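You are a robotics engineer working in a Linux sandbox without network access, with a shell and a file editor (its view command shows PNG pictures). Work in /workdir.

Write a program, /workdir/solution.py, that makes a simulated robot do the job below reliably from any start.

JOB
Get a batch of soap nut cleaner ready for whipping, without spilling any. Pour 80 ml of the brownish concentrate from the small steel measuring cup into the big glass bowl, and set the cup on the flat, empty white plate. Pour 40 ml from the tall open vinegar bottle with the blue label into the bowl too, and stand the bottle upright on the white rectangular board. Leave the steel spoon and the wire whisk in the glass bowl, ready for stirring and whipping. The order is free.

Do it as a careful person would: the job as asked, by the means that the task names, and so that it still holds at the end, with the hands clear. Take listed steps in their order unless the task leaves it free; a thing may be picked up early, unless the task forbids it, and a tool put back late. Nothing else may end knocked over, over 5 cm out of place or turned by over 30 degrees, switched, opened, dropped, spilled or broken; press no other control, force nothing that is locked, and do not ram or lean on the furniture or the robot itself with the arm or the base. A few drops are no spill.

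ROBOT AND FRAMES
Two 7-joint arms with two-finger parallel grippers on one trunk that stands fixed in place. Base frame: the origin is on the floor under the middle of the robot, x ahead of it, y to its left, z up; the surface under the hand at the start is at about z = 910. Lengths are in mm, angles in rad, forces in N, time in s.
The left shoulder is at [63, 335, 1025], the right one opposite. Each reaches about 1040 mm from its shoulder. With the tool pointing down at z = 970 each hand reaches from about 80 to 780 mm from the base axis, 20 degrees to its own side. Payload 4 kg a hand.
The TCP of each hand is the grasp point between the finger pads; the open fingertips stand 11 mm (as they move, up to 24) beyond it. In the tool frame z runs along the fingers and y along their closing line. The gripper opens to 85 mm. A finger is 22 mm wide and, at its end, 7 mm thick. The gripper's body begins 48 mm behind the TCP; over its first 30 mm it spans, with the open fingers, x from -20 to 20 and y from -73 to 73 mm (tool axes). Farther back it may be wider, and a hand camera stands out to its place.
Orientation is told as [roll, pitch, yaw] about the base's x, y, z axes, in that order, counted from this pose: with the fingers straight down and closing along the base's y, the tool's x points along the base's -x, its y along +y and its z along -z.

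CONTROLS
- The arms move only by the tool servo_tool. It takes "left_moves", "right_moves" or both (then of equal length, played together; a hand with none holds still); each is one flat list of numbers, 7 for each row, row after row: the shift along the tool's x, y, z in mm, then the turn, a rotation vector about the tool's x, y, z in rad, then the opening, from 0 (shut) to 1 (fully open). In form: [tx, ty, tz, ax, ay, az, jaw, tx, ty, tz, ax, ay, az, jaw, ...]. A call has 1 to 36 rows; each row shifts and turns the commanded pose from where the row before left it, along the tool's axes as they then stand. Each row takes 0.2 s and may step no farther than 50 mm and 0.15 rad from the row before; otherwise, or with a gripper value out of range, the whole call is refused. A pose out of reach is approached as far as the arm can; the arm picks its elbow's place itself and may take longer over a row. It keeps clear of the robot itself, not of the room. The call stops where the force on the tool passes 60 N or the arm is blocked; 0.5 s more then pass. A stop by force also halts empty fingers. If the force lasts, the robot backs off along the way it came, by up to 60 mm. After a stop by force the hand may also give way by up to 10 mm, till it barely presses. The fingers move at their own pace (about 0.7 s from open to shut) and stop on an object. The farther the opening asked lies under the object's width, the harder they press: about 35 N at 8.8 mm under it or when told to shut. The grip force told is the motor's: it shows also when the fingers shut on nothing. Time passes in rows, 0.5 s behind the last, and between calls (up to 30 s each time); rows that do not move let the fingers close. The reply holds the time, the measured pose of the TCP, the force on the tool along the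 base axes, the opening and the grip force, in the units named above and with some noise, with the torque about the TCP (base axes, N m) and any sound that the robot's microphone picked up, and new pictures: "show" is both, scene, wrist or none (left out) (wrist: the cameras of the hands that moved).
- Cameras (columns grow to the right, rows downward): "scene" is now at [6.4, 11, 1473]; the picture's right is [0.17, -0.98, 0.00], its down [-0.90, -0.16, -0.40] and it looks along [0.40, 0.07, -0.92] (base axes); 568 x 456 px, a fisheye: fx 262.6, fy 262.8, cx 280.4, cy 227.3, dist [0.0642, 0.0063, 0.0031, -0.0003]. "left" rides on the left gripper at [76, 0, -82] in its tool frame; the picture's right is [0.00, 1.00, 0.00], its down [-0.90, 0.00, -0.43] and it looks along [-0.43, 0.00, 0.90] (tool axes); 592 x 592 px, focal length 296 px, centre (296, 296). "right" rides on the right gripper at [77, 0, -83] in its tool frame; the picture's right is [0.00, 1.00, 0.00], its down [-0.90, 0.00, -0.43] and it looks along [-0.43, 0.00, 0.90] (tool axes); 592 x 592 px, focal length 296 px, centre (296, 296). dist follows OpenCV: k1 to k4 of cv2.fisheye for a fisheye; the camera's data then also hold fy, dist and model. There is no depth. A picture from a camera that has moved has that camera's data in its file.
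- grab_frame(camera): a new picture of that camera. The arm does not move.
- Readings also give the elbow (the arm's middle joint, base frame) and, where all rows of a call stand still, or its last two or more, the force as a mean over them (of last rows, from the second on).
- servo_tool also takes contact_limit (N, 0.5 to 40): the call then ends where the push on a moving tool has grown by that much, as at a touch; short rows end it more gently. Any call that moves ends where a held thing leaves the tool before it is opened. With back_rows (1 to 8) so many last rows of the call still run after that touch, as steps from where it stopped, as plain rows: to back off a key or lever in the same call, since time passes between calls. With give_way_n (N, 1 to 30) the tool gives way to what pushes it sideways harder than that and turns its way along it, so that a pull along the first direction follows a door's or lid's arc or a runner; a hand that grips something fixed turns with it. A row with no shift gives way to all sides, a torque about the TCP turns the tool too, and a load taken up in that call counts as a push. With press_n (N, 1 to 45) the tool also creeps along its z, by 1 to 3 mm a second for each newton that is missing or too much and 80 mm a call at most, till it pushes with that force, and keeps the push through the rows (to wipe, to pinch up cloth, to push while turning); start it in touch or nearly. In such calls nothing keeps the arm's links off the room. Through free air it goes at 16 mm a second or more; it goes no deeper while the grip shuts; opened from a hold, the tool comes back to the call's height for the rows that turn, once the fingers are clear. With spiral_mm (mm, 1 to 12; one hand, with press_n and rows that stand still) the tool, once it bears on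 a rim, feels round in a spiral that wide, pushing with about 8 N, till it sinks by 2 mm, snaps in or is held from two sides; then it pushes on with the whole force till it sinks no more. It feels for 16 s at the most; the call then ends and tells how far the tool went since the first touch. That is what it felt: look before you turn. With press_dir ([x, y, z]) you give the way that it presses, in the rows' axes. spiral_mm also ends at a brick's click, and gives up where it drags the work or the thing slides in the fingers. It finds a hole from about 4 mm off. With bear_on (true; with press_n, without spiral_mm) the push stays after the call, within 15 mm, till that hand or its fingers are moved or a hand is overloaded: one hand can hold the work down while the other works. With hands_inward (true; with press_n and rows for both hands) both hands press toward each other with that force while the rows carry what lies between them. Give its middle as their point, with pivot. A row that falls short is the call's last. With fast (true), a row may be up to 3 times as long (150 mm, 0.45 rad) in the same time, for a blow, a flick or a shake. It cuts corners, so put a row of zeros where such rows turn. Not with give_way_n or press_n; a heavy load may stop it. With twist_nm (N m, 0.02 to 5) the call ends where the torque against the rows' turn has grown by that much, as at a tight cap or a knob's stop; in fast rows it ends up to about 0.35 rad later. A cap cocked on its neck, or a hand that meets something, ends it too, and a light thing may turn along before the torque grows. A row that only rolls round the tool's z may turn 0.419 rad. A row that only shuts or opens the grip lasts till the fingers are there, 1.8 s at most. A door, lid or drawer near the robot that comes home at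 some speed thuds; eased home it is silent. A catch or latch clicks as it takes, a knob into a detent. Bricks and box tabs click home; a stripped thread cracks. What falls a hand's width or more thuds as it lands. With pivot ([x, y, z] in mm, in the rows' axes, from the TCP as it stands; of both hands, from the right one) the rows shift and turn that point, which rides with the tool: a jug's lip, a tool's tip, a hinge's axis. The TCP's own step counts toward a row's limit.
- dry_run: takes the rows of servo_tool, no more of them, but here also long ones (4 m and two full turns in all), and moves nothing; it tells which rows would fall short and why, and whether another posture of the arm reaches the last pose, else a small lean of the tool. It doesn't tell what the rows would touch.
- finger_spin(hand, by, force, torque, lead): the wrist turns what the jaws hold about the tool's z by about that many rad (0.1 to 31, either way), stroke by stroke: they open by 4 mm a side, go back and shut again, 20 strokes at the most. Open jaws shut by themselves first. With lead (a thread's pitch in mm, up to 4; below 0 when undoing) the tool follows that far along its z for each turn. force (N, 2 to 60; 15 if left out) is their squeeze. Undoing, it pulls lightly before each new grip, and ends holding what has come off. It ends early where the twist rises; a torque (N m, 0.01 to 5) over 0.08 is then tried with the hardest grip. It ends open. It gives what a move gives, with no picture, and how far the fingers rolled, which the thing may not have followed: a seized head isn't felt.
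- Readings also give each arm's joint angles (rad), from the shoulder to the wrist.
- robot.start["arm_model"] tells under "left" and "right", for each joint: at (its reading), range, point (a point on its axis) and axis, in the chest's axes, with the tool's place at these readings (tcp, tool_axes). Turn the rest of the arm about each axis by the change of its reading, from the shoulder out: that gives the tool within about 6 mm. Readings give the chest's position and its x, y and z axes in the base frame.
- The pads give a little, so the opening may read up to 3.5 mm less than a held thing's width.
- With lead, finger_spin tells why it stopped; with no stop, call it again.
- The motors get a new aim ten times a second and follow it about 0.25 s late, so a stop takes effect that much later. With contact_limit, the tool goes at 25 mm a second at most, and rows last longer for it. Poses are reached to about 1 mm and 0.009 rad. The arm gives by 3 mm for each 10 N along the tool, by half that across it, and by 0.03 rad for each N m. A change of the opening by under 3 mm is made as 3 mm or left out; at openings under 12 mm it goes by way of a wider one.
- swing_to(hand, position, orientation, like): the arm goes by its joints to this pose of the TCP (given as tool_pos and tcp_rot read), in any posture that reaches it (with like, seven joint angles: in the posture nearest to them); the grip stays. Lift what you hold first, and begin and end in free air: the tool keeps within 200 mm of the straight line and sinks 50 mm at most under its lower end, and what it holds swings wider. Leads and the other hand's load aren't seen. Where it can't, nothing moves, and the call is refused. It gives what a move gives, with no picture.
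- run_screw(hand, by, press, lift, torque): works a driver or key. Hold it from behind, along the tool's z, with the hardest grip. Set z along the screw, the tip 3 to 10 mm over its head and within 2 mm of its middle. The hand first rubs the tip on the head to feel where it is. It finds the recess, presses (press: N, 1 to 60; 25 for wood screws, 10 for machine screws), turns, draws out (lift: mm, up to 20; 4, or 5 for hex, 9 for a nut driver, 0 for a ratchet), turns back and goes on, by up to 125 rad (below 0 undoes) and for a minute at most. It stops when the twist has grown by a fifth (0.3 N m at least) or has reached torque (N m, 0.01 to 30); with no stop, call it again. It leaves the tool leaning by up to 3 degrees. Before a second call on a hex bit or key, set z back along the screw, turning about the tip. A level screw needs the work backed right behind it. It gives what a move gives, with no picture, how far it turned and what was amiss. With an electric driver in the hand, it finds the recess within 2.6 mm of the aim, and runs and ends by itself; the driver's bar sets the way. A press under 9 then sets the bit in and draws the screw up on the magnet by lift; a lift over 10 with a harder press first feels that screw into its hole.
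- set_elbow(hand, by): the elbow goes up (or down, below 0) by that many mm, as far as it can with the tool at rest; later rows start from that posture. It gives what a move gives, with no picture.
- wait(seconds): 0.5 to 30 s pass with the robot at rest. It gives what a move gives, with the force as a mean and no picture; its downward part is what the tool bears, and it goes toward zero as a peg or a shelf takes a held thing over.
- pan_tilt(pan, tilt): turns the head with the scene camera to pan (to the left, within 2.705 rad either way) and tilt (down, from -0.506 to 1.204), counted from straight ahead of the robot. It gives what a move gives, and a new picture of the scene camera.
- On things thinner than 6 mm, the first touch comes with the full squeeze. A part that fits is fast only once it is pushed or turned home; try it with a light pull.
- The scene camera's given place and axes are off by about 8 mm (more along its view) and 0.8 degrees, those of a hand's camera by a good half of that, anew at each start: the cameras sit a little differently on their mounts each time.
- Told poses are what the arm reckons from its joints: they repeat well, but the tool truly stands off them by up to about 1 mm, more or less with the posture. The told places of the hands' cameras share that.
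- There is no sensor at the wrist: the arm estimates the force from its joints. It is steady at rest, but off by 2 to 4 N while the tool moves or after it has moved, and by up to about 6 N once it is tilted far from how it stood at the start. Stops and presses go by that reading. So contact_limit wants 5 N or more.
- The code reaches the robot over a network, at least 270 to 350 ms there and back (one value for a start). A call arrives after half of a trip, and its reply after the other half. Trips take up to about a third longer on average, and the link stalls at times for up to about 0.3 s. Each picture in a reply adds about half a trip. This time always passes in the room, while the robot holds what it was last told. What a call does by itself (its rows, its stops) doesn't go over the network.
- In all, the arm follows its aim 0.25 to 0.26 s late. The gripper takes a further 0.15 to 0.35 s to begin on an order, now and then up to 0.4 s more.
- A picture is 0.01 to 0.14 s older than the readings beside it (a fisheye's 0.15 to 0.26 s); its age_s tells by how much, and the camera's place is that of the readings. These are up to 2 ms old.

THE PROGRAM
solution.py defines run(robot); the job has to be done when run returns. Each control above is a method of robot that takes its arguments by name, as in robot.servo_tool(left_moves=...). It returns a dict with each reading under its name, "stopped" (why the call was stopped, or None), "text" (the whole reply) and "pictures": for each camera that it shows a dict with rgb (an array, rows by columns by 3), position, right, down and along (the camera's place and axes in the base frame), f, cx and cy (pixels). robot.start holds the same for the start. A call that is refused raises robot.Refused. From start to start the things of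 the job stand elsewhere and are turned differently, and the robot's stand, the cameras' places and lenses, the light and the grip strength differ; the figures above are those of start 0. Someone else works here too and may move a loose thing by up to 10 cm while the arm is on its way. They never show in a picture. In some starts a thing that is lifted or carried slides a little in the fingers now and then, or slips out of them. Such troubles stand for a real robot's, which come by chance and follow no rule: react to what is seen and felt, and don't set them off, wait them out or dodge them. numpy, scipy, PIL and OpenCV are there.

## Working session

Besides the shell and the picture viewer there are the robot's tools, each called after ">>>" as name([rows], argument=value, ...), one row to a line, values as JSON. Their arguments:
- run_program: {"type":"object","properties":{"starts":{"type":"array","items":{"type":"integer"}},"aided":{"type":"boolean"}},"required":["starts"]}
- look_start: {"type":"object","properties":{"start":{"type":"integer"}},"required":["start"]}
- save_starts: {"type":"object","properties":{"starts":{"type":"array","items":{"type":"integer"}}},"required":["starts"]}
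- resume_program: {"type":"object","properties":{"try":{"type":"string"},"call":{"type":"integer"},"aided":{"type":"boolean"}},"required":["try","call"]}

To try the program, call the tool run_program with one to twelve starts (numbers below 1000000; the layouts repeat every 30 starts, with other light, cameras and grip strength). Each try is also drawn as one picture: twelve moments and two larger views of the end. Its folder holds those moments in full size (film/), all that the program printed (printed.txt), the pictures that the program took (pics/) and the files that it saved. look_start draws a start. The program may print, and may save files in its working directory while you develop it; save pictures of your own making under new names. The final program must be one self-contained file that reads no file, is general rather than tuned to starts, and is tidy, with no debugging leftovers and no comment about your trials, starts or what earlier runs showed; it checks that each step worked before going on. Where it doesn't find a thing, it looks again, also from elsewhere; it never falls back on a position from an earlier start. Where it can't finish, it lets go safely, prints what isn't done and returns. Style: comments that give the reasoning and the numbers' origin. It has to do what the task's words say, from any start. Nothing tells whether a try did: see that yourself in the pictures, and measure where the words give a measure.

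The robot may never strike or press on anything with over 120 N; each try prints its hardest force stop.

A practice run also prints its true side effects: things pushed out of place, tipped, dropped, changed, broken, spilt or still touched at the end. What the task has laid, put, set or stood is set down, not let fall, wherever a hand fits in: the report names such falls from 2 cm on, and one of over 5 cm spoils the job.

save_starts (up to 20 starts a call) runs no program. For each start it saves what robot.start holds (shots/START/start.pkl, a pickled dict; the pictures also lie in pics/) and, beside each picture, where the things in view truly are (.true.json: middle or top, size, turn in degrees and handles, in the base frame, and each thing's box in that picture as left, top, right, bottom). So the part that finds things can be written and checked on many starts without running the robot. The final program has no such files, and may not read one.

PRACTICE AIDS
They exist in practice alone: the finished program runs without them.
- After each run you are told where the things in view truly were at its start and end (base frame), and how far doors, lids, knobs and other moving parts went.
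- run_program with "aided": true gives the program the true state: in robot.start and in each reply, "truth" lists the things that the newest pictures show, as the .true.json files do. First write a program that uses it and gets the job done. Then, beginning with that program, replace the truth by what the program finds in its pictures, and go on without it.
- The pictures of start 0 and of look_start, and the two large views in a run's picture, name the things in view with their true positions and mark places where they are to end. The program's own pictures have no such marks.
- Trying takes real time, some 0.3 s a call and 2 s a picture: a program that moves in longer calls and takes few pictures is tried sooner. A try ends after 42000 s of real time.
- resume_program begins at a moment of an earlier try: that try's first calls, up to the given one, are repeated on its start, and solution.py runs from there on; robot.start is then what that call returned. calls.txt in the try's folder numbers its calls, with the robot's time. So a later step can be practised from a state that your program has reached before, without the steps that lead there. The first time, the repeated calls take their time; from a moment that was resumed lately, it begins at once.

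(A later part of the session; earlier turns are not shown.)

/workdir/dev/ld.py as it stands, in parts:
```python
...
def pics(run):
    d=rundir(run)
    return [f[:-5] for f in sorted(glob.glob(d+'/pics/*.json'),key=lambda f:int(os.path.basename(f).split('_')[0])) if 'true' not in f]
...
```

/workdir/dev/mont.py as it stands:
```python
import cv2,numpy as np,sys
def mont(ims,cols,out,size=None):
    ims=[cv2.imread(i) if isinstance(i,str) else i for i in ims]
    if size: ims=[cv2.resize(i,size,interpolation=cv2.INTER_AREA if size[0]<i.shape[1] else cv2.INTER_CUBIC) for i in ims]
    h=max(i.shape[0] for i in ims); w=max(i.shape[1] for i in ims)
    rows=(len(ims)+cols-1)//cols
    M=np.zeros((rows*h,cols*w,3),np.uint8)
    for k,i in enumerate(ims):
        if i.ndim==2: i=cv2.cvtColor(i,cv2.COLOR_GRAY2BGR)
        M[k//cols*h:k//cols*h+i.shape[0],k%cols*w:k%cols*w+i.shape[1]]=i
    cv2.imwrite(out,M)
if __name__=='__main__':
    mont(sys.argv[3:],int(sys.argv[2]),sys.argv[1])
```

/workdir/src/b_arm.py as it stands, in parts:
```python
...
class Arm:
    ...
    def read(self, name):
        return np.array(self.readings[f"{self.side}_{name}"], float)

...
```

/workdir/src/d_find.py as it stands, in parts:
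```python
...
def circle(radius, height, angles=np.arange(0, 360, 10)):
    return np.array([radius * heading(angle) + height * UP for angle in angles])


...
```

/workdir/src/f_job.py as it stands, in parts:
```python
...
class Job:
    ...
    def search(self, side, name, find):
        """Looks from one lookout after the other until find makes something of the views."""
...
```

>>> run_program(starts=[1,5,8,11,20], aided=true)

```text
start 1: the program ran to its end; ended at 95 s after 30 calls; force stops 0; side effects: none; picture: runs/009_start1/film.png
truly, at the start (base frame, mm): measuring cup middle [300.0, -142.0, 936.0], turned -90.0 degrees; glass bowl middle [585.0, 100.0, 970.0], turned -90.0 degrees; side plate middle [287.0, -455.0, 920.0], turned 85.0 degrees; vinegar bottle middle [234.0, 11.0, 1026.0], turned 26.0 degrees; white board middle [585.0, 100.0, 914.0], turned -88.0 degrees; spoon middle [358.0, 298.0, 919.0], turned 73.0 degrees; whisk middle [230.0, 280.0, 937.0], turned -90.0 degrees; whipping disc middle [447.0, -143.0, 942.0], turned to -0.0 degrees (shut 0.0, open 360.0); blender foot middle [524.0, -143.0, 941.0], turned -90.0 degrees; lid middle [370.0, 450.0, 919.0], turned -90.0 degrees
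truly, at the end (base frame, mm): measuring cup middle [295.0, -141.0, 936.0], turned -96.0 degrees; glass bowl middle [585.0, 100.0, 970.0], turned -90.0 degrees; side plate middle [287.0, -455.0, 920.0], turned 85.0 degrees; vinegar bottle middle [234.0, 11.0, 1026.0], turned 26.0 degrees; white board middle [585.0, 100.0, 914.0], turned -88.0 degrees; spoon middle [358.0, 298.0, 919.0], turned 73.0 degrees; whisk middle [230.0, 280.0, 937.0], turned -90.0 degrees; whipping disc middle [447.0, -143.0, 942.0], turned to -0.0 degrees (shut 0.0, open 360.0); blender foot middle [524.0, -143.0, 941.0], turned -90.0 degrees; lid middle [370.0, 450.0, 919.0], turned -90.0 degrees; soap nut dish middle [530.0, -410.0, 925.0], turned -90.0 degrees; stick blender middle [716.0, -144.0, 938.0], turned -90.0 degrees; paper towel middle [555.0, 434.0, 914.0], its own corners [[435.0, 534.0, 910.0], [447.0, 323.0, 914.0], [672.0, 334.0, 911.0], [659.0, 553.0, 910.0]], 96% lying open; blender cord middle [721.0, -269.0, 926.0]
truly, parts that move: whipping disc turns from 0 (shut) to 360 (open) degrees: -0 at the start, -0 to -0 on the way, -0 at the end; top drawer slides from 0 (shut) to 635 (open) mm: 0 at the start, 0 to 0 on the way, 0 at the end
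in gap 85.3 N 0.0 off [-0.1 -0.3  0.3] tilt 0 want 0 
shut gap 79.2 N 33.9 off [ 0.3 -0.1  0.1] tilt 0 want 0 
8mm gap 79.2 N 33.4 off [-1.   1.   0.2] tilt 0 want 0 
lift gap 79.2 N 33.8 off [-0.2  0.1  0.3] tilt 0 want 0 
carry gap 78.8 N 32.1 off [-1.1  2.7 -2.5] tilt 2 want 0 
tip gap 78.8 N 32.0 off [-1.   3.1 -2.5] tilt 24 want 25 
tip gap 78.8 N 31.7 off [-1.3  2.7 -2.5] tilt 2 want 0 
back gap 78.8 N 32.1 off [-1.2  2.8 -1.9] tilt 2 want 0 
carry gap 78.8 N 32.2 off [-1.6  3.1 -2.6] tilt 2 want 0 
tip gap 78.8 N 32.1 off [-1.2  3.1 -1.9] tilt 23 want 25 
tip gap 78.8 N 31.9 off [-0.7  3.  -2.7] tilt 33 want 35 
tip gap 78.8 N 31.9 off [-1.6  3.  -2.4] tilt 43 want 45 
tip gap 78.8 N 31.6 off [-1.5  2.9 -2.3] tilt 54 want 55 
tip gap 78.8 N 31.3 off [-1.5  3.5 -2.5] tilt 64 want 66 
tip gap 78.8 N 31.2 off [-1.3  2.5 -2.4] tilt 2 want 0 
back gap 78.8 N 31.7 off [-1.2  2.9 -2.3] tilt 2 want 0 
down gap 78.8 N 31.5 off [-1.3  3.6 -2.2] tilt 2 want 0 
open gap 85.3 N 0.0 off [ 0.6  4.6 -2.9] tilt 0 want 0 
[300.  -98.5 910. ] [295.0, -141.0, 936.0] -96.0

start 5: the program ran to its end; ended at 93 s after 30 calls; force stops 0; side effects: none; picture: runs/009_start5/film.png
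truly, at the start (base frame, mm): measuring cup middle [300.0, -142.0, 936.0], turned -90.0 degrees; glass bowl middle [585.0, 100.0, 970.0], turned -90.0 degrees; side plate middle [300.0, -280.0, 920.0], turned -90.0 degrees; vinegar bottle middle [382.0, 108.0, 1026.0], turned -102.0 degrees; white board middle [585.0, 100.0, 914.0], turned -88.0 degrees; spoon middle [370.0, 284.0, 919.0], turned -110.0 degrees; whisk middle [230.0, 280.0, 937.0], turned -90.0 degrees; whipping disc middle [447.0, -143.0, 942.0], turned to -0.0 degrees (shut 0.0, open 360.0); blender foot middle [524.0, -143.0, 941.0], turned -90.0 degrees; lid middle [370.0, 450.0, 919.0], turned -90.0 degrees
truly, at the end (base frame, mm): measuring cup middle [297.0, -141.0, 936.0], turned -93.0 degrees; glass bowl middle [585.0, 100.0, 970.0], turned -90.0 degrees; side plate middle [300.0, -280.0, 920.0], turned -90.0 degrees; vinegar bottle middle [382.0, 108.0, 1026.0], turned -102.0 degrees; white board middle [585.0, 100.0, 914.0], turned -88.0 degrees; spoon middle [370.0, 284.0, 919.0], turned -110.0 degrees; whisk middle [230.0, 280.0, 937.0], turned -90.0 degrees; whipping disc middle [447.0, -143.0, 942.0], turned to -0.0 degrees (shut 0.0, open 360.0); blender foot middle [524.0, -143.0, 941.0], turned -90.0 degrees; lid middle [370.0, 450.0, 919.0], turned -90.0 degrees; soap nut dish middle [530.0, -410.0, 925.0], turned -90.0 degrees; stick blender middle [716.0, -144.0, 938.0], turned -90.0 degrees; paper towel middle [555.0, 434.0, 914.0], its own corners [[435.0, 534.0, 910.0], [447.0, 323.0, 914.0], [672.0, 334.0, 911.0], [659.0, 553.0, 910.0]], 96% lying open; blender cord middle [721.0, -269.0, 926.0]
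truly, parts that move: whipping disc turns from 0 (shut) to 360 (open) degrees: -0 at the start, -0 to -0 on the way, -0 at the end; top drawer slides from 0 (shut) to 635 (open) mm: 0 at the start, 0 to 0 on the way, 0 at the end; blender low speed button slides from 0 (shut) to 3 (open) mm: -0 at the start, -0 to -0 on the way, -0 at the end
in gap 85.1 N 0.1 off [-1.  -0.8  0.5] tilt 0 want 0 
shut gap 79.0 N 22.3 off [-0.7 -0.8  0.2] tilt 0 want 0 
8mm gap 79.0 N 22.2 off [-0.9 -0.3 -0.4] tilt 0 want 0 
lift gap 79.0 N 22.5 off [-1.2 -0.4 -0. ] tilt 0 want 0 
carry gap 79.0 N 22.3 off [ 0.2 -1.1  0.2] tilt 0 want 0 
tip gap 79.0 N 22.3 off [-0.2 -1.2  0.8] tilt 25 want 25 
tip gap 79.0 N 22.9 off [-0.6 -0.7  1. ] tilt 0 want 0 
back gap 79.0 N 22.6 off [-0.3 -0.9  0.9] tilt 0 want 0 
carry gap 79.0 N 23.0 off [ 0.2 -0.5  0.1] tilt 0 want 0 
tip gap 79.0 N 22.0 off [-0.2 -1.   0.2] tilt 25 want 25 
tip gap 79.0 N 22.3 off [-0.3 -0.8  0.1] tilt 35 want 35 
tip gap 79.0 N 22.7 off [-0.3 -1.5  0.4] tilt 45 want 45 
tip gap 79.0 N 22.0 off [-0.2 -0.9  0.1] tilt 55 want 55 
tip gap 79.0 N 22.2 off [ 0.2 -0.5  0.1] tilt 65 want 65 
tip gap 78.7 N 22.5 off [-0.1  1.5 -1.7] tilt 2 want 0 
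back gap 78.7 N 21.5 off [-1.   1.4 -2. ] tilt 2 want 0 
down gap 78.7 N 21.1 off [-0.2  1.1 -2.1] tilt 2 want 0 
open gap 85.1 N 0.0 off [ 0.9  2.1 -2. ] tilt 0 want 0 
[300.  -98.5 910. ] [297.0, -141.0, 936.0] -93.0

start 8: the program ran to its end; ended at 94 s after 30 calls; force stops 0; side effects: none; picture: runs/009_start8/film.png
truly, at the start (base frame, mm): measuring cup middle [350.0, -192.0, 936.0], turned -90.0 degrees; glass bowl middle [635.0, 50.0, 970.0], turned -90.0 degrees; side plate middle [372.0, -445.0, 920.0], turned -104.0 degrees; vinegar bottle middle [408.0, 137.0, 1026.0], turned 140.0 degrees; white board middle [635.0, 50.0, 914.0], turned -88.0 degrees; spoon middle [383.0, 240.0, 919.0], turned 0.0 degrees; whisk middle [280.0, 230.0, 937.0], turned -90.0 degrees; whipping disc middle [497.0, -193.0, 942.0], turned to -0.0 degrees (shut 0.0, open 360.0); blender foot middle [574.0, -193.0, 941.0], turned -90.0 degrees; lid middle [420.0, 400.0, 919.0], turned -90.0 degrees
truly, at the end (base frame, mm): measuring cup middle [343.0, -191.0, 936.0], turned -100.0 degrees; glass bowl middle [635.0, 50.0, 970.0], turned -90.0 degrees; side plate middle [372.0, -445.0, 920.0], turned -104.0 degrees; vinegar bottle middle [408.0, 137.0, 1026.0], turned 140.0 degrees; white board middle [635.0, 50.0, 914.0], turned -88.0 degrees; spoon middle [383.0, 240.0, 919.0], turned 0.0 degrees; whisk middle [280.0, 230.0, 937.0], turned -90.0 degrees; whipping disc middle [497.0, -193.0, 942.0], turned to -0.0 degrees (shut 0.0, open 360.0); blender foot middle [574.0, -193.0, 941.0], turned -90.0 degrees; lid middle [420.0, 400.0, 919.0], turned -90.0 degrees; soap nut dish middle [580.0, -460.0, 925.0], turned -90.0 degrees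; stick blender middle [766.0, -194.0, 938.0], turned -90.0 degrees; blender cord middle [771.0, -319.0, 926.0]
truly, parts that move: whipping disc turns from 0 (shut) to 360 (open) degrees: -0 at the start, -0 to -0 on the way, -0 at the end; top drawer slides from 0 (shut) to 635 (open) mm: 0 at the start, 0 to 0 on the way, 0 at the end
in gap 85.1 N 0.1 off [-0.6  0.6 -0.3] tilt 0 want 0 
shut gap 79.1 N 34.4 off [-0.3  0.5 -0.7] tilt 0 want 0 
8mm gap 79.1 N 35.0 off [-0.1  0.1 -0.4] tilt 0 want 0 
lift gap 79.1 N 35.3 off [-0.5  0.2 -1. ] tilt 0 want 0 
carry gap 78.9 N 32.4 off [-1.   3.4 -3. ] tilt 2 want 0 
tip gap 78.9 N 32.4 off [-1.   3.5 -2.8] tilt 23 want 25 
tip gap 77.5 N 30.3 off [-0.6  6.5 -3.9] tilt 4 want 0 
back gap 77.5 N 29.8 off [-0.8  5.8 -4.5] tilt 4 want 0 
carry gap 77.5 N 29.3 off [-0.9  5.6 -3.8] tilt 4 want 0 
tip gap 77.5 N 29.6 off [-0.9  6.7 -4.1] tilt 22 want 25 
tip gap 77.5 N 29.6 off [-0.9  6.6 -4.2] tilt 32 want 35 
tip gap 77.5 N 29.9 off [-1.2  6.8 -4.2] tilt 42 want 45 
tip gap 77.5 N 28.8 off [-0.8  6.5 -4.8] tilt 52 want 55 
tip gap 77.5 N 28.7 off [-1.2  6.2 -4.4] tilt 62 want 65 
tip gap 77.5 N 29.0 off [-1.1  6.5 -4.6] tilt 4 want 0 
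back gap 77.5 N 28.6 off [-0.5  6.5 -4.4] tilt 4 want 0 
down gap 77.5 N 29.1 off [-0.6  6.6 -4. ] tilt 4 want 0 stopped in row 16 (right hand): the force on the tool changed by as much as was asked; the commanded pose now lies on the row's line, as far along as the tool got
open gap 85.1 N 0.2 off [ 0.4  7.6 -4. ] tilt 0 want 0 
[ 350.  -148.5  910. ] [343.0, -191.0, 936.0] -100.0

start 11: the program ran to its end; ended at 94 s after 30 calls; force stops 0; side effects: none; picture: runs/009_start11/film.png
truly, at the start (base frame, mm): measuring cup middle [400.0, -142.0, 936.0], turned -90.0 degrees; glass bowl middle [685.0, 100.0, 970.0], turned -90.0 degrees; side plate middle [369.0, -416.0, 920.0], turned -29.0 degrees; vinegar bottle middle [327.0, 218.0, 1026.0], turned 83.0 degrees; white board middle [685.0, 100.0, 914.0], turned -88.0 degrees; spoon middle [465.0, 206.0, 919.0], turned 63.0 degrees; whisk middle [387.0, 378.0, 937.0], turned -180.0 degrees; whipping disc middle [547.0, -143.0, 942.0], turned to -0.0 degrees (shut 0.0, open 360.0); blender foot middle [624.0, -143.0, 941.0], turned -90.0 degrees
truly, at the end (base frame, mm): measuring cup middle [398.0, -141.0, 936.0], turned -91.0 degrees; glass bowl middle [685.0, 100.0, 970.0], turned -90.0 degrees; side plate middle [369.0, -416.0, 920.0], turned -29.0 degrees; vinegar bottle middle [327.0, 218.0, 1026.0], turned 83.0 degrees; white board middle [685.0, 100.0, 914.0], turned -88.0 degrees; spoon middle [465.0, 206.0, 919.0], turned 63.0 degrees; whisk middle [387.0, 378.0, 937.0], turned -180.0 degrees; whipping disc middle [547.0, -143.0, 942.0], turned to -0.0 degrees (shut 0.0, open 360.0); blender foot middle [624.0, -143.0, 941.0], turned -90.0 degrees; soap nut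 dish middle [630.0, -410.0, 925.0], turned -90.0 degrees; lid middle [470.0, 450.0, 919.0], turned -90.0 degrees; stick blender middle [816.0, -144.0, 938.0], turned -90.0 degrees; blender cord middle [821.0, -269.0, 926.0]
truly, parts that move: whipping disc turns from 0 (shut) to 360 (open) degrees: -0 at the start, -0 to -0 on the way, -0 at the end; top drawer slides from 0 (shut) to 635 (open) mm: 0 at the start, 0 to 0 on the way, 0 at the end; blender low speed button slides from 0 (shut) to 3 (open) mm: -0 at the start, -0 to -0 on the way, -0 at the end; blender high speed button slides from 0 (shut) to 3 (open) mm: -0 at the start, -0 to -0 on the way, -0 at the end
in gap 85.2 N 0.1 off [-0.1  0.3  0.6] tilt 0 want 0 
shut gap 79.2 N 20.0 off [-0.6  0.2  0.2] tilt 0 want 0 
8mm gap 79.2 N 19.8 off [-0.5  0.1  0.6] tilt 0 want 0 
lift gap 79.2 N 19.6 off [ 0.5  0.3 -0.2] tilt 0 want 0 
carry gap 79.2 N 19.6 off [0.3 0.6 1.3] tilt 0 want 0 
tip gap 79.2 N 19.6 off [ 0.4 -0.2  0.9] tilt 25 want 25 
tip gap 79.2 N 19.7 off [0.5 0.6 1.1] tilt 1 want 0 
back gap 79.2 N 19.4 off [0.6 0.5 0.1] tilt 1 want 0 
carry gap 79.2 N 19.5 off [0.1 0.2 1.4] tilt 1 want 0 
tip gap 79.2 N 19.7 off [-0.4 -0.8  1.1] tilt 25 want 25 
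tip gap 79.2 N 20.0 off [-0.8 -0.4  0.8] tilt 34 want 35 
tip gap 79.2 N 19.6 off [-0.1 -0.   0.9] tilt 45 want 45 
tip gap 79.2 N 19.6 off [ 0.2 -0.7  0.2] tilt 55 want 55 
tip gap 79.2 N 19.2 off [ 0.  -0.8  0.2] tilt 64 want 65 
tip gap 79.2 N 19.2 off [0.2 0.7 0.6] tilt 0 want 0 
back gap 79.2 N 18.9 off [0.2 0.6 0.1] tilt 1 want 0 
down gap 79.2 N 19.4 off [-0.1  0.7 -0.1] tilt 1 want 0 
open gap 85.2 N 0.0 off [ 1.   1.8 -1.3] tilt 0 want 0 
[400.  -98.5 910. ] [398.0, -141.0, 936.0] -91.0

start 20: the program ran to its end; ended at 94 s after 30 calls; force stops 0; side effects: none; picture: runs/009_start20/film.png
truly, at the start (base frame, mm): measuring cup middle [300.0, -192.0, 936.0], turned -90.0 degrees; glass bowl middle [585.0, 50.0, 970.0], turned -90.0 degrees; side plate middle [265.0, -430.0, 920.0], turned 23.0 degrees; vinegar bottle middle [390.0, 31.0, 1026.0], turned 90.0 degrees; white board middle [585.0, 50.0, 914.0], turned -88.0 degrees; spoon middle [353.0, 247.0, 919.0], turned 57.0 degrees; whisk middle [221.0, 181.0, 937.0], turned -81.0 degrees; whipping disc middle [447.0, -193.0, 942.0], turned to -0.0 degrees (shut 0.0, open 360.0); blender foot middle [524.0, -193.0, 941.0], turned -90.0 degrees; lid middle [370.0, 400.0, 919.0], turned -90.0 degrees; soap nut middle [503.0, -452.0, 923.0], turned -90.0 degrees
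truly, at the end (base frame, mm): measuring cup middle [298.0, -190.0, 936.0], turned -93.0 degrees; glass bowl middle [585.0, 50.0, 970.0], turned -90.0 degrees; side plate middle [265.0, -430.0, 920.0], turned 23.0 degrees; vinegar bottle middle [390.0, 31.0, 1026.0], turned 90.0 degrees; white board middle [585.0, 50.0, 914.0], turned -88.0 degrees; spoon middle [353.0, 247.0, 919.0], turned 57.0 degrees; whisk middle [221.0, 181.0, 937.0], turned -81.0 degrees; whipping disc middle [447.0, -193.0, 942.0], turned to -0.0 degrees (shut 0.0, open 360.0); blender foot middle [524.0, -193.0, 941.0], turned -90.0 degrees; lid middle [370.0, 400.0, 919.0], turned -90.0 degrees; soap nut dish middle [530.0, -460.0, 925.0], turned -90.0 degrees; stick blender middle [716.0, -194.0, 938.0], turned -90.0 degrees; paper towel middle [555.0, 384.0, 914.0], its own corners [[435.0, 484.0, 910.0], [447.0, 273.0, 914.0], [672.0, 284.0, 911.0], [659.0, 503.0, 910.0]], 96% lying open; blender cord middle [721.0, -319.0, 926.0]
truly, parts that move: whipping disc turns from 0 (shut) to 360 (open) degrees: -0 at the start, -0 to -0 on the way, -0 at the end; top drawer slides from 0 (shut) to 635 (open) mm: 0 at the start, 0 to 0 on the way, 0 at the end; blender low speed button slides from 0 (shut) to 3 (open) mm: -0 at the start, -0 to -0 on the way, -0 at the end
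in gap 85.3 N 0.1 off [ 0.4  0.2 -0.3] tilt 0 want 0 
shut gap 79.2 N 25.9 off [ 0.8  0.3 -0.2] tilt 0 want 0 
8mm gap 79.2 N 25.5 off [0.7 0.3 0.2] tilt 0 want 0 
lift gap 79.2 N 25.7 off [ 0.7  0.3 -0.1] tilt 0 want 0 
carry gap 79.2 N 25.0 off [ 1.1 -0.9 -1.1] tilt 0 want 0 
tip gap 79.2 N 26.0 off [ 1.1  0.7 -2.2] tilt 24 want 25 
tip gap 79.2 N 25.8 off [ 0.6  0.8 -2.4] tilt 1 want 0 
back gap 79.2 N 26.0 off [ 1.1  1.  -1.8] tilt 2 want 0 
carry gap 79.2 N 25.7 off [ 0.8  0.3 -2.7] tilt 1 want 0 
tip gap 79.2 N 25.4 off [ 1.2  0.9 -3.2] tilt 24 want 25 
tip gap 79.2 N 24.9 off [ 0.5  1.  -3. ] tilt 34 want 35 
tip gap 79.2 N 24.8 off [ 1.   1.1 -3.6] tilt 44 want 45 
tip gap 79.2 N 24.9 off [ 1.1  1.5 -2.6] tilt 54 want 55 
tip gap 79.2 N 24.8 off [ 1.   1.8 -3.3] tilt 64 want 65 
tip gap 79.2 N 24.9 off [ 0.8  0.5 -2.8] tilt 1 want 0 
back gap 79.2 N 24.5 off [ 0.9  1.2 -1.9] tilt 2 want 0 
down gap 79.2 N 24.6 off [ 0.5  1.6 -2.2] tilt 1 want 0 
open gap 85.3 N 0.0 off [ 2.5  2.5 -3.2] tilt 0 want 0 
[ 300.  -148.5  910. ] [298.0, -190.0, 936.0] -93.0
```

```bash
cd /workdir && python - <<'E'
exec(open('dev/ld.py').read())
P=pics((9,5)); Q=pics((8,0))
import re
n=[int(re.search(r'PIC (\d+)',l).group(1)) for l in open('runs/008_start0/log.txt') if 'do_cup grab' in l and 'PIC' in l]; print(n)
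mont([P[i]+'.png' for i in (3,4,5,6,8)]+[Q[n[0]]+'.png'],3,'v/a.png')
E
```

```text
[58, 120, 128]
```

View /workdir/v/a.png

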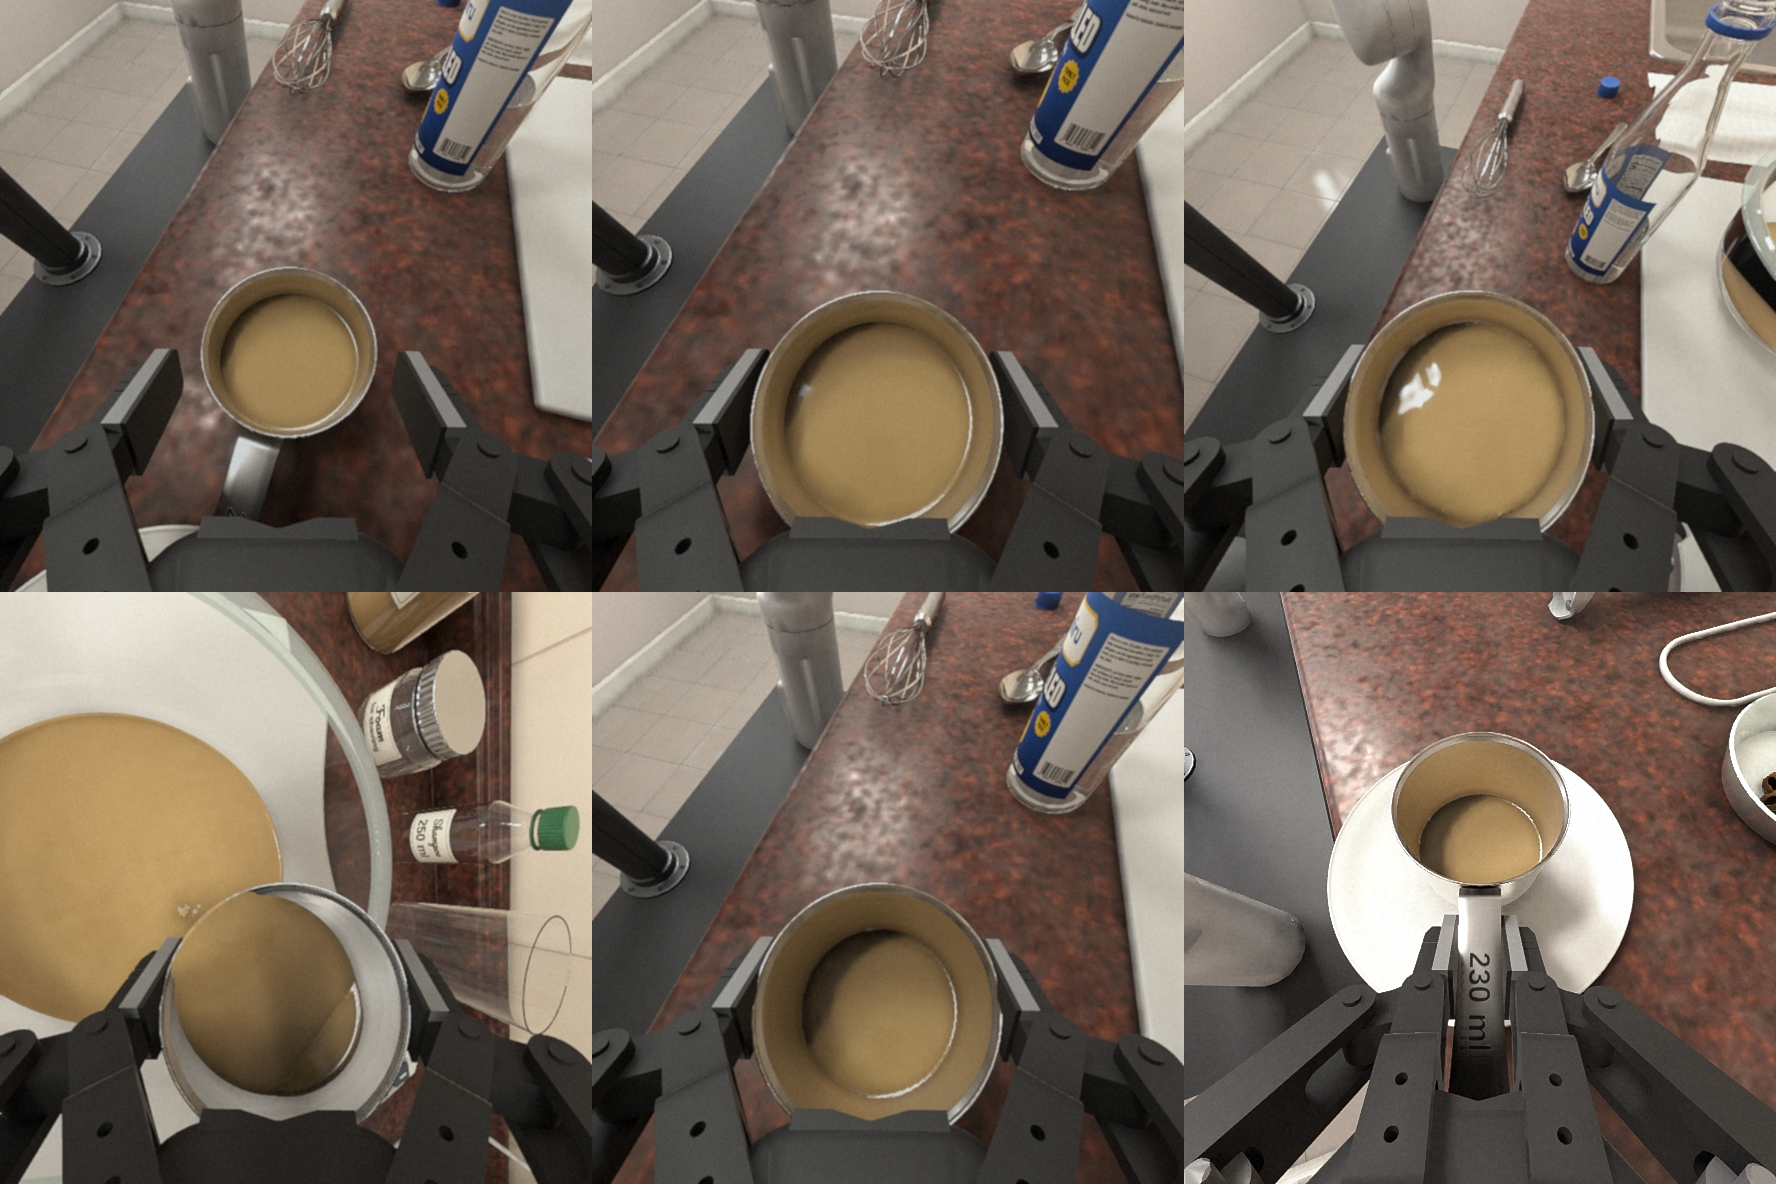

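```bash
cd /workdir && grep -E "CALL (13[3-9]|14[0-3]|20[3-9]|21[0-7]) |TRUE (21[0-7]) v" runs/008_start20/log.txt | sed 's/real=[0-9]* //; s/q\[[^]]*\]//' | cut -c1-130; python - <<'E'
exec(open('dev/ld.py').read())
import re
ims=[]
for s in (20,0,1,2):
    Q=pics((8,s)); L=open(f'runs/008_start{s}/log.txt').read()
    a=int(re.findall(r'held_pose<pour grab_frame right PIC (\d+)',L)[1]); b=int(re.findall(r'held_pose<set_down grab_frame right PIC (\d+)',L)[0]); c=int(re.findall(r'do_bottle grab_frame left PIC (\d+)',L)[0])
    print(s,a,b,c)
    ims+=[Q[i]+'.png' for i in ((a,b,c) if s==20 else (a,))]
mont(ims,3,'v/a.png',(520,520))
E
```

```text
CALL 133 t=208.5 close_in<take servo_tool right [365.4 -101.5 1105.0]  F[-1.0 -0.4 -0.1] gap 85.3  
CALL 134 t=213.9 close_in<take servo_tool right [380.5 -23.1 1055.8]  F[-0.9 -0.4 -0.8] gap 85.3  
CALL 135 t=213.9 close_in<take grab_frame right PIC 62
CALL 136 t=218.4 close_in<take servo_tool right [390.2 30.8 1010.3]  F[-0.4 -0.5 -0.4] gap 85.3  
CALL 137 t=220.3 take<empty_out servo_tool right [389.8 30.3 1010.7]  F[-1.2 0.1 0.0] gap 64.4  
CALL 138 t=223.7 take<empty_out servo_tool right [390.3 29.2 1143.9]  F[-0.1 0.0 -5.4] gap 64.4  
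CALL 139 t=225.5 reach<watch_bowl servo_tool left [537.7 170.1 1081.7]  F[-0.9 -1.3 1.2] gap 85.3  
CALL 140 t=225.5 surface<watch_bowl grab_frame left PIC 63
CALL 141 t=225.5 held_pose<pour grab_frame right PIC 64
CALL 142 t=231.6 pour<empty_out servo_tool right [622.1 -97.1 1143.4]  F[-0.1 -1.1 -4.7] gap 63.7  
CALL 143 t=236.9 tip<pour servo_tool right [618.1 -82.9 1084.0]  F[0.2 -0.5 -6.2] gap 63.7  
CALL 203 t=304.4 tip<pour servo_tool right [622.4 -98.1 1142.7]  F[-0.1 1.2 -5.6] gap 63.4  
CALL 204 t=306.1 reach<watch_bowl servo_tool left [539.5 171.3 1210.3]  F[-1.1 -0.4 1.2] gap 85.3  
CALL 205 t=306.1 surface<watch_bowl grab_frame left PIC 94
CALL 206 t=306.1 do_bottle grab_frame left PIC 95
CALL 207 t=306.1 held_pose<stand grab_frame right PIC 96
CALL 208 t=312.8 stand<do_bottle servo_tool right [479.4 -94.5 1048.6]  F[-0.7 0.3 -4.5] gap 63.4  
CALL 209 t=312.8 held_pose<set_down grab_frame right PIC 97
CALL 210 t=317.2 set_down<do_bottle servo_tool right [479.4 -94.3 1026.5]  F[0.3 0.1 -4.0] gap 63.4 STOP stopped in row 15 (right 
  TRUE 210 vinegar bottle [480.0, -96.0, 1036.0] 79.0 6 [917.0, 1156.0]
CALL 211 t=318.4 set_down<do_bottle servo_tool right [479.7 -94.3 1028.4]  F[0.8 -0.2 -5.1] gap 63.4  
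  TRUE 211 vinegar bottle [480.0, -95.0, 1038.0] 79.0 6 [918.0, 1158.0]
CALL 212 t=320.2 set_down<do_bottle servo_tool right [479.6 -94.2 1028.5]  F[0.9 -0.7 -0.8] gap 68.4  
  TRUE 212 vinegar bottle [482.0, -85.0, 1035.0] 79.0 1 [918.0, 1152.0]
CALL 213 t=322.2 set_down<do_bottle servo_tool right [479.7 -94.2 1028.5]  F[0.9 -0.7 -0.7] gap 85.3  
  TRUE 213 vinegar bottle [484.0, -84.0, 1035.0] 79.0 0 [918.0, 1151.0]
CALL 214 t=325.5 set_down<do_bottle servo_tool right [424.1 -215.9 1112.3]  F[-1.0 0.5 -1.6] gap 85.3  
CALL 215 t=327.0 set_down<do_bottle servo_tool right [424.1 -215.6 1112.2]  F[-1.1 0.5 -1.4] gap 85.3  
CALL 216 t=327.0 set_down<do_bottle grab_frame right PIC 98
CALL 217 t=329.5 go_to_lookout<do_utensil servo_tool right [424.8 -215.3 1238.1]  F[0.3 -1.8 -1.4] gap 85.3  
20 64 97 95
0 63 98 96
1 60 92 90
2 64 97 95
```

View /workdir/v/a.png

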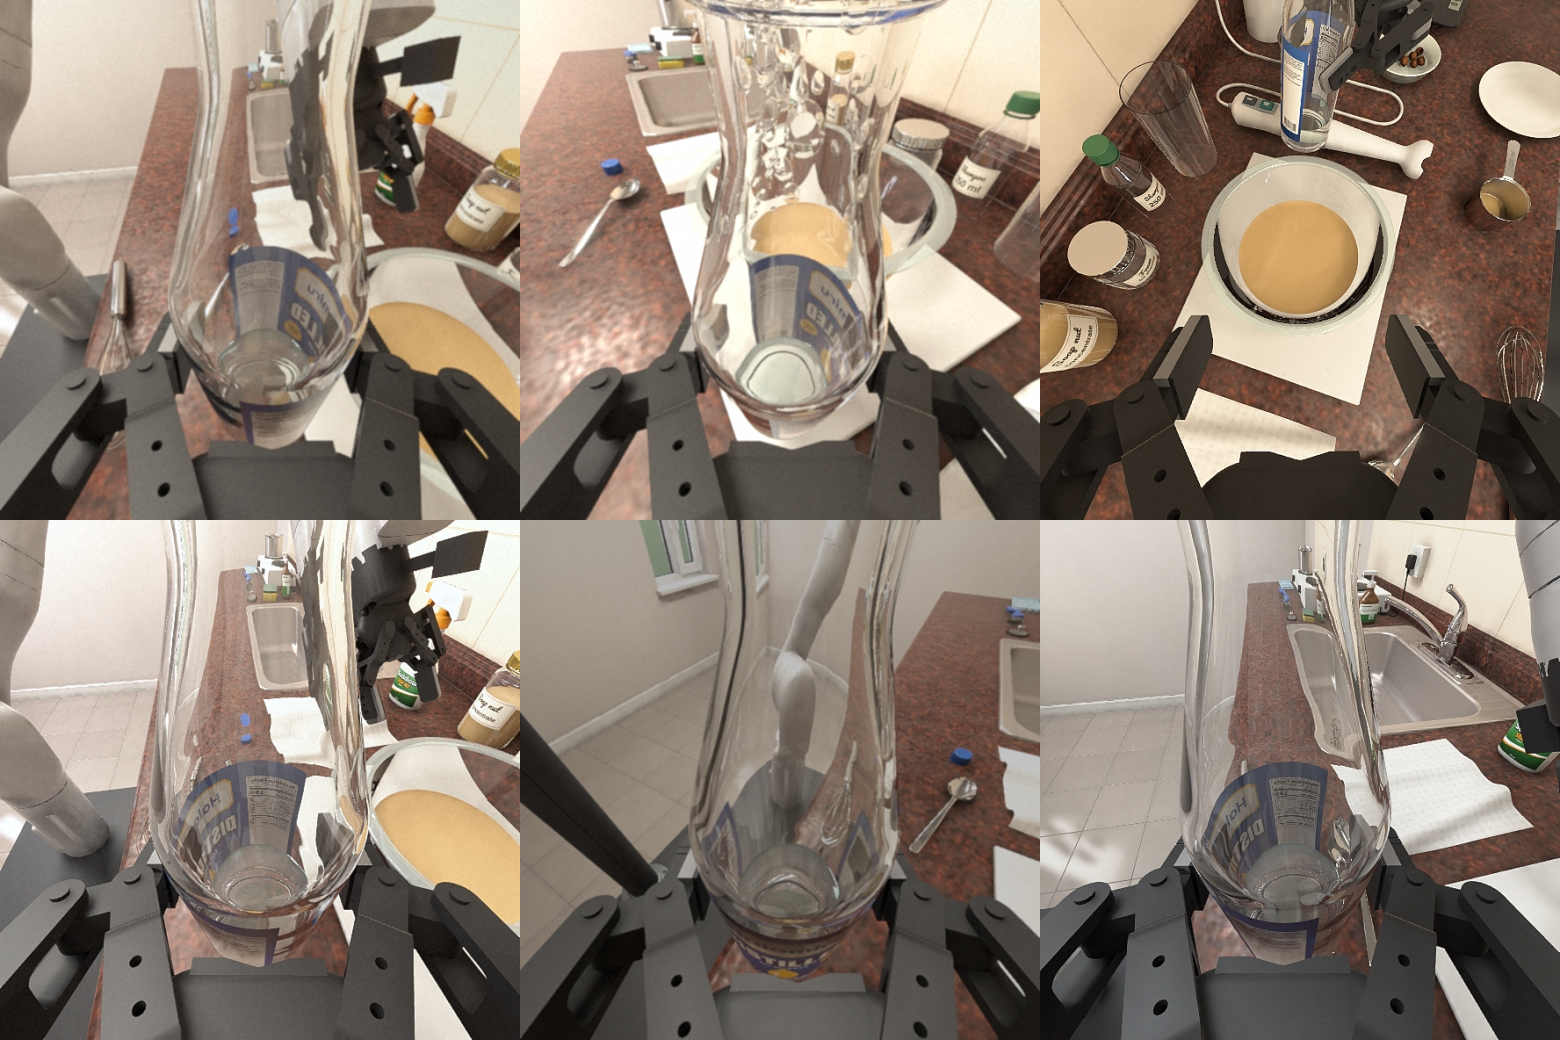

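```bash
cd /workdir && for s in 0 2 20 21 1; do echo "== $s"; grep -E "^CALL|TRUE [0-9]+ (spoon|whisk|glass bowl)|SEE .* (spoon|whisk)" runs/008_start$s/log.txt | awk '/^CALL/{c=$0; fn=$5; n=$2; g=""; if (match($0,/gap [0-9.]+( STOP)?/)) g=substr($0,RSTART,RLENGTH)} /TRUE/{ if (fn ~ /^do_utensil/) {sub(/ *TRUE/,""); gsub(/\.0/,""); print $0, g}} /SEE/{if (fn ~ /^do_utensil/) print}' | cut -c1-110; done
```

```text
== 0
 229 spoon [684, 99, 1075] -179 19 [1036, 1113] gap 9.2
 231 spoon [694, 99, 987] -179 42 [917, 1058] gap 9.2 STOP
  SEE confirm spoon NONE fit 0.35 other 0.00 [699.   99.2 978.5] -179.1 err -4.0 -0.1 -0.1 pic 106
 249 whisk [643, 153, 1095] -110 38 [1017, 1173] gap 20.4
 251 spoon [693, 99, 987] -179 42 [917, 1057] gap 20.4
 251 whisk [644, 155, 1010] -110 47 [899, 1121] gap 20.4
 253 spoon [687, 99, 985] -180 41 [916, 1054] gap 40.5
 253 whisk [644, 146, 1009] -109 50 [905, 1113] gap 40.5
  SEE confirm whisk ok fit 0.31 other 0.00 [664.  149.9 987.8] -106.7 err -10.2 17.7 2.3 pic 113
== 2
 239 spoon [725, 174, 1074] -149 25 [1030, 1117] gap 9.7
 241 spoon [734, 180, 987] -149 45 [913, 1061] gap 9.7 STOP
 243 spoon [704, 161, 972] -151 31 [914, 1029] gap 39.6
  SEE confirm spoon NONE fit 0.24 other 0.00 [731.3 175.7 970. ] -150.7 err -31.0 0.4 0.3 pic 108
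 259 whisk [691, 197, 1090] -111 38 [1012, 1169] gap 20.4
 261 spoon [701, 172, 973] -158 35 [912, 1034] gap 20.4
 261 whisk [685, 200, 1013] -115 42 [913, 1114] gap 20.4
 263 whisk [685, 198, 1012] -116 40 [913, 1111] gap 40.5
  SEE confirm whisk ok fit 0.44 other 0.00 [708.2 208.  983.9] -111.3 err -19.1 16.5 4.7 pic 115
== 20
 231 spoon [631, 48, 1073] 179 19 [1034, 1113] gap 9.7
 233 spoon [641, 48, 986] 180 41 [917, 1055] gap 9.4
  SEE confirm spoon NONE fit 0.37 other 0.00 [644.8  46.3 976.4] -179.8 err -3.8 1.7 0.2 pic 105
 251 whisk [563, 91, 1092] -80 47 [1013, 1171] gap 20.5
 253 spoon [639, 48, 986] 178 42 [914, 1058] gap 20.5
 253 whisk [564, 95, 1011] -80 52 [903, 1118] gap 20.5
 255 spoon [638, 48, 986] 178 43 [914, 1058] gap 40.3
 255 whisk [566, 94, 1009] -80 52 [905, 1113] gap 40.3
  SEE confirm whisk ok fit 0.46 other 0.00 [582.2 109.2 990.6] -77.8 err -12.2 18.6 2.2 pic 112
== 21
 230 spoon [632, 51, 1073] 180 19 [1034, 1113] gap 9.6
 232 spoon [643, 50, 987] 180 42 [917, 1057] gap 9.3 STOP
 234 spoon [643, 51, 987] 180 42 [917, 1057] gap 39.7
  SEE confirm spoon NONE fit 0.35 other 0.00 [649.1  53.  978.5] 179.1 err -6.1 -2.0 -0.9 pic 106
 259 whisk [591, 98, 1091] -111 38 [1012, 1170] gap 20.3
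 261 whisk [592, 101, 1010] -111 45 [903, 1117] gap 20.3
 263 whisk [591, 98, 1009] -110 49 [905, 1114] gap 40.3
  SEE confirm whisk ok fit 0.48 other 0.00 [611.5 104.7 986.5] -108.3 err -13.3 16.9 1.7 pic 116
== 1
 218 spoon [629, 96, 1071] 180 23 [1026, 1117] gap 9.7
 220 spoon [639, 96, 986] -180 41 [917, 1054] gap 9.7 STOP
  SEE confirm spoon NONE fit 0.36 other 0.00 [645.5  96.9 976.1] 179.5 err -6.5 -0.9 -0.5 pic 100
 252 whisk [588, 143, 1089] -110 39 [1012, 1167] gap 20.8
 254 glass bowl [585, 98, 970] -89 0 [918, 1023] gap 20.8
 254 whisk [589, 147, 1011] -111 43 [906, 1115] gap 20.8
 256 whisk [590, 147, 1010] -112 41 [906, 1114] gap 40.3
  SEE confirm whisk ok fit 0.70 other 0.00 [609.6 156.7 986.3] -109.4 err -16.3 14.5 2.6 pic 110
```

```bash
cd /workdir && python - <<'E'
import re,numpy as np,cv2
im=np.full((900,1500,3),255,np.uint8)
for k,s in enumerate((0,1,2,20,21,5)):
    D=np.array([[float(x) for x in (l.split()[1],l.split()[2],l.split()[-1])] for l in open(f'runs/008_start{s}/log.txt') if 'VOL' in l and 'None' not in l])
    D=D[D[:,0]>70]; ox,oy=(k%2)*750,(k//2)*300
    for y in(300,380,420): cv2.line(im,(ox,oy+290-2*(y-295)),(ox+745,oy+290-2*(y-295)),(200,200,200))
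    for t,v,a in D:
        x=ox+int((t-70)*3.1)
        if t<310:
            cv2.circle(im,(x,oy+290-int(2*(v-D[0,1]+5))),2,(0,0,0) if a>0 else (0,160,0),-1)
            if a>0: cv2.circle(im,(x,oy+290-int(a*2 if t<175 else (a-60)*4)),2,(0,0,255),-1)
    cv2.putText(im,str(s),(ox+10,oy+30),0,.8,(0,0,0))
cv2.imwrite('v/a.png',im)
E
```

```text
(no output)
```

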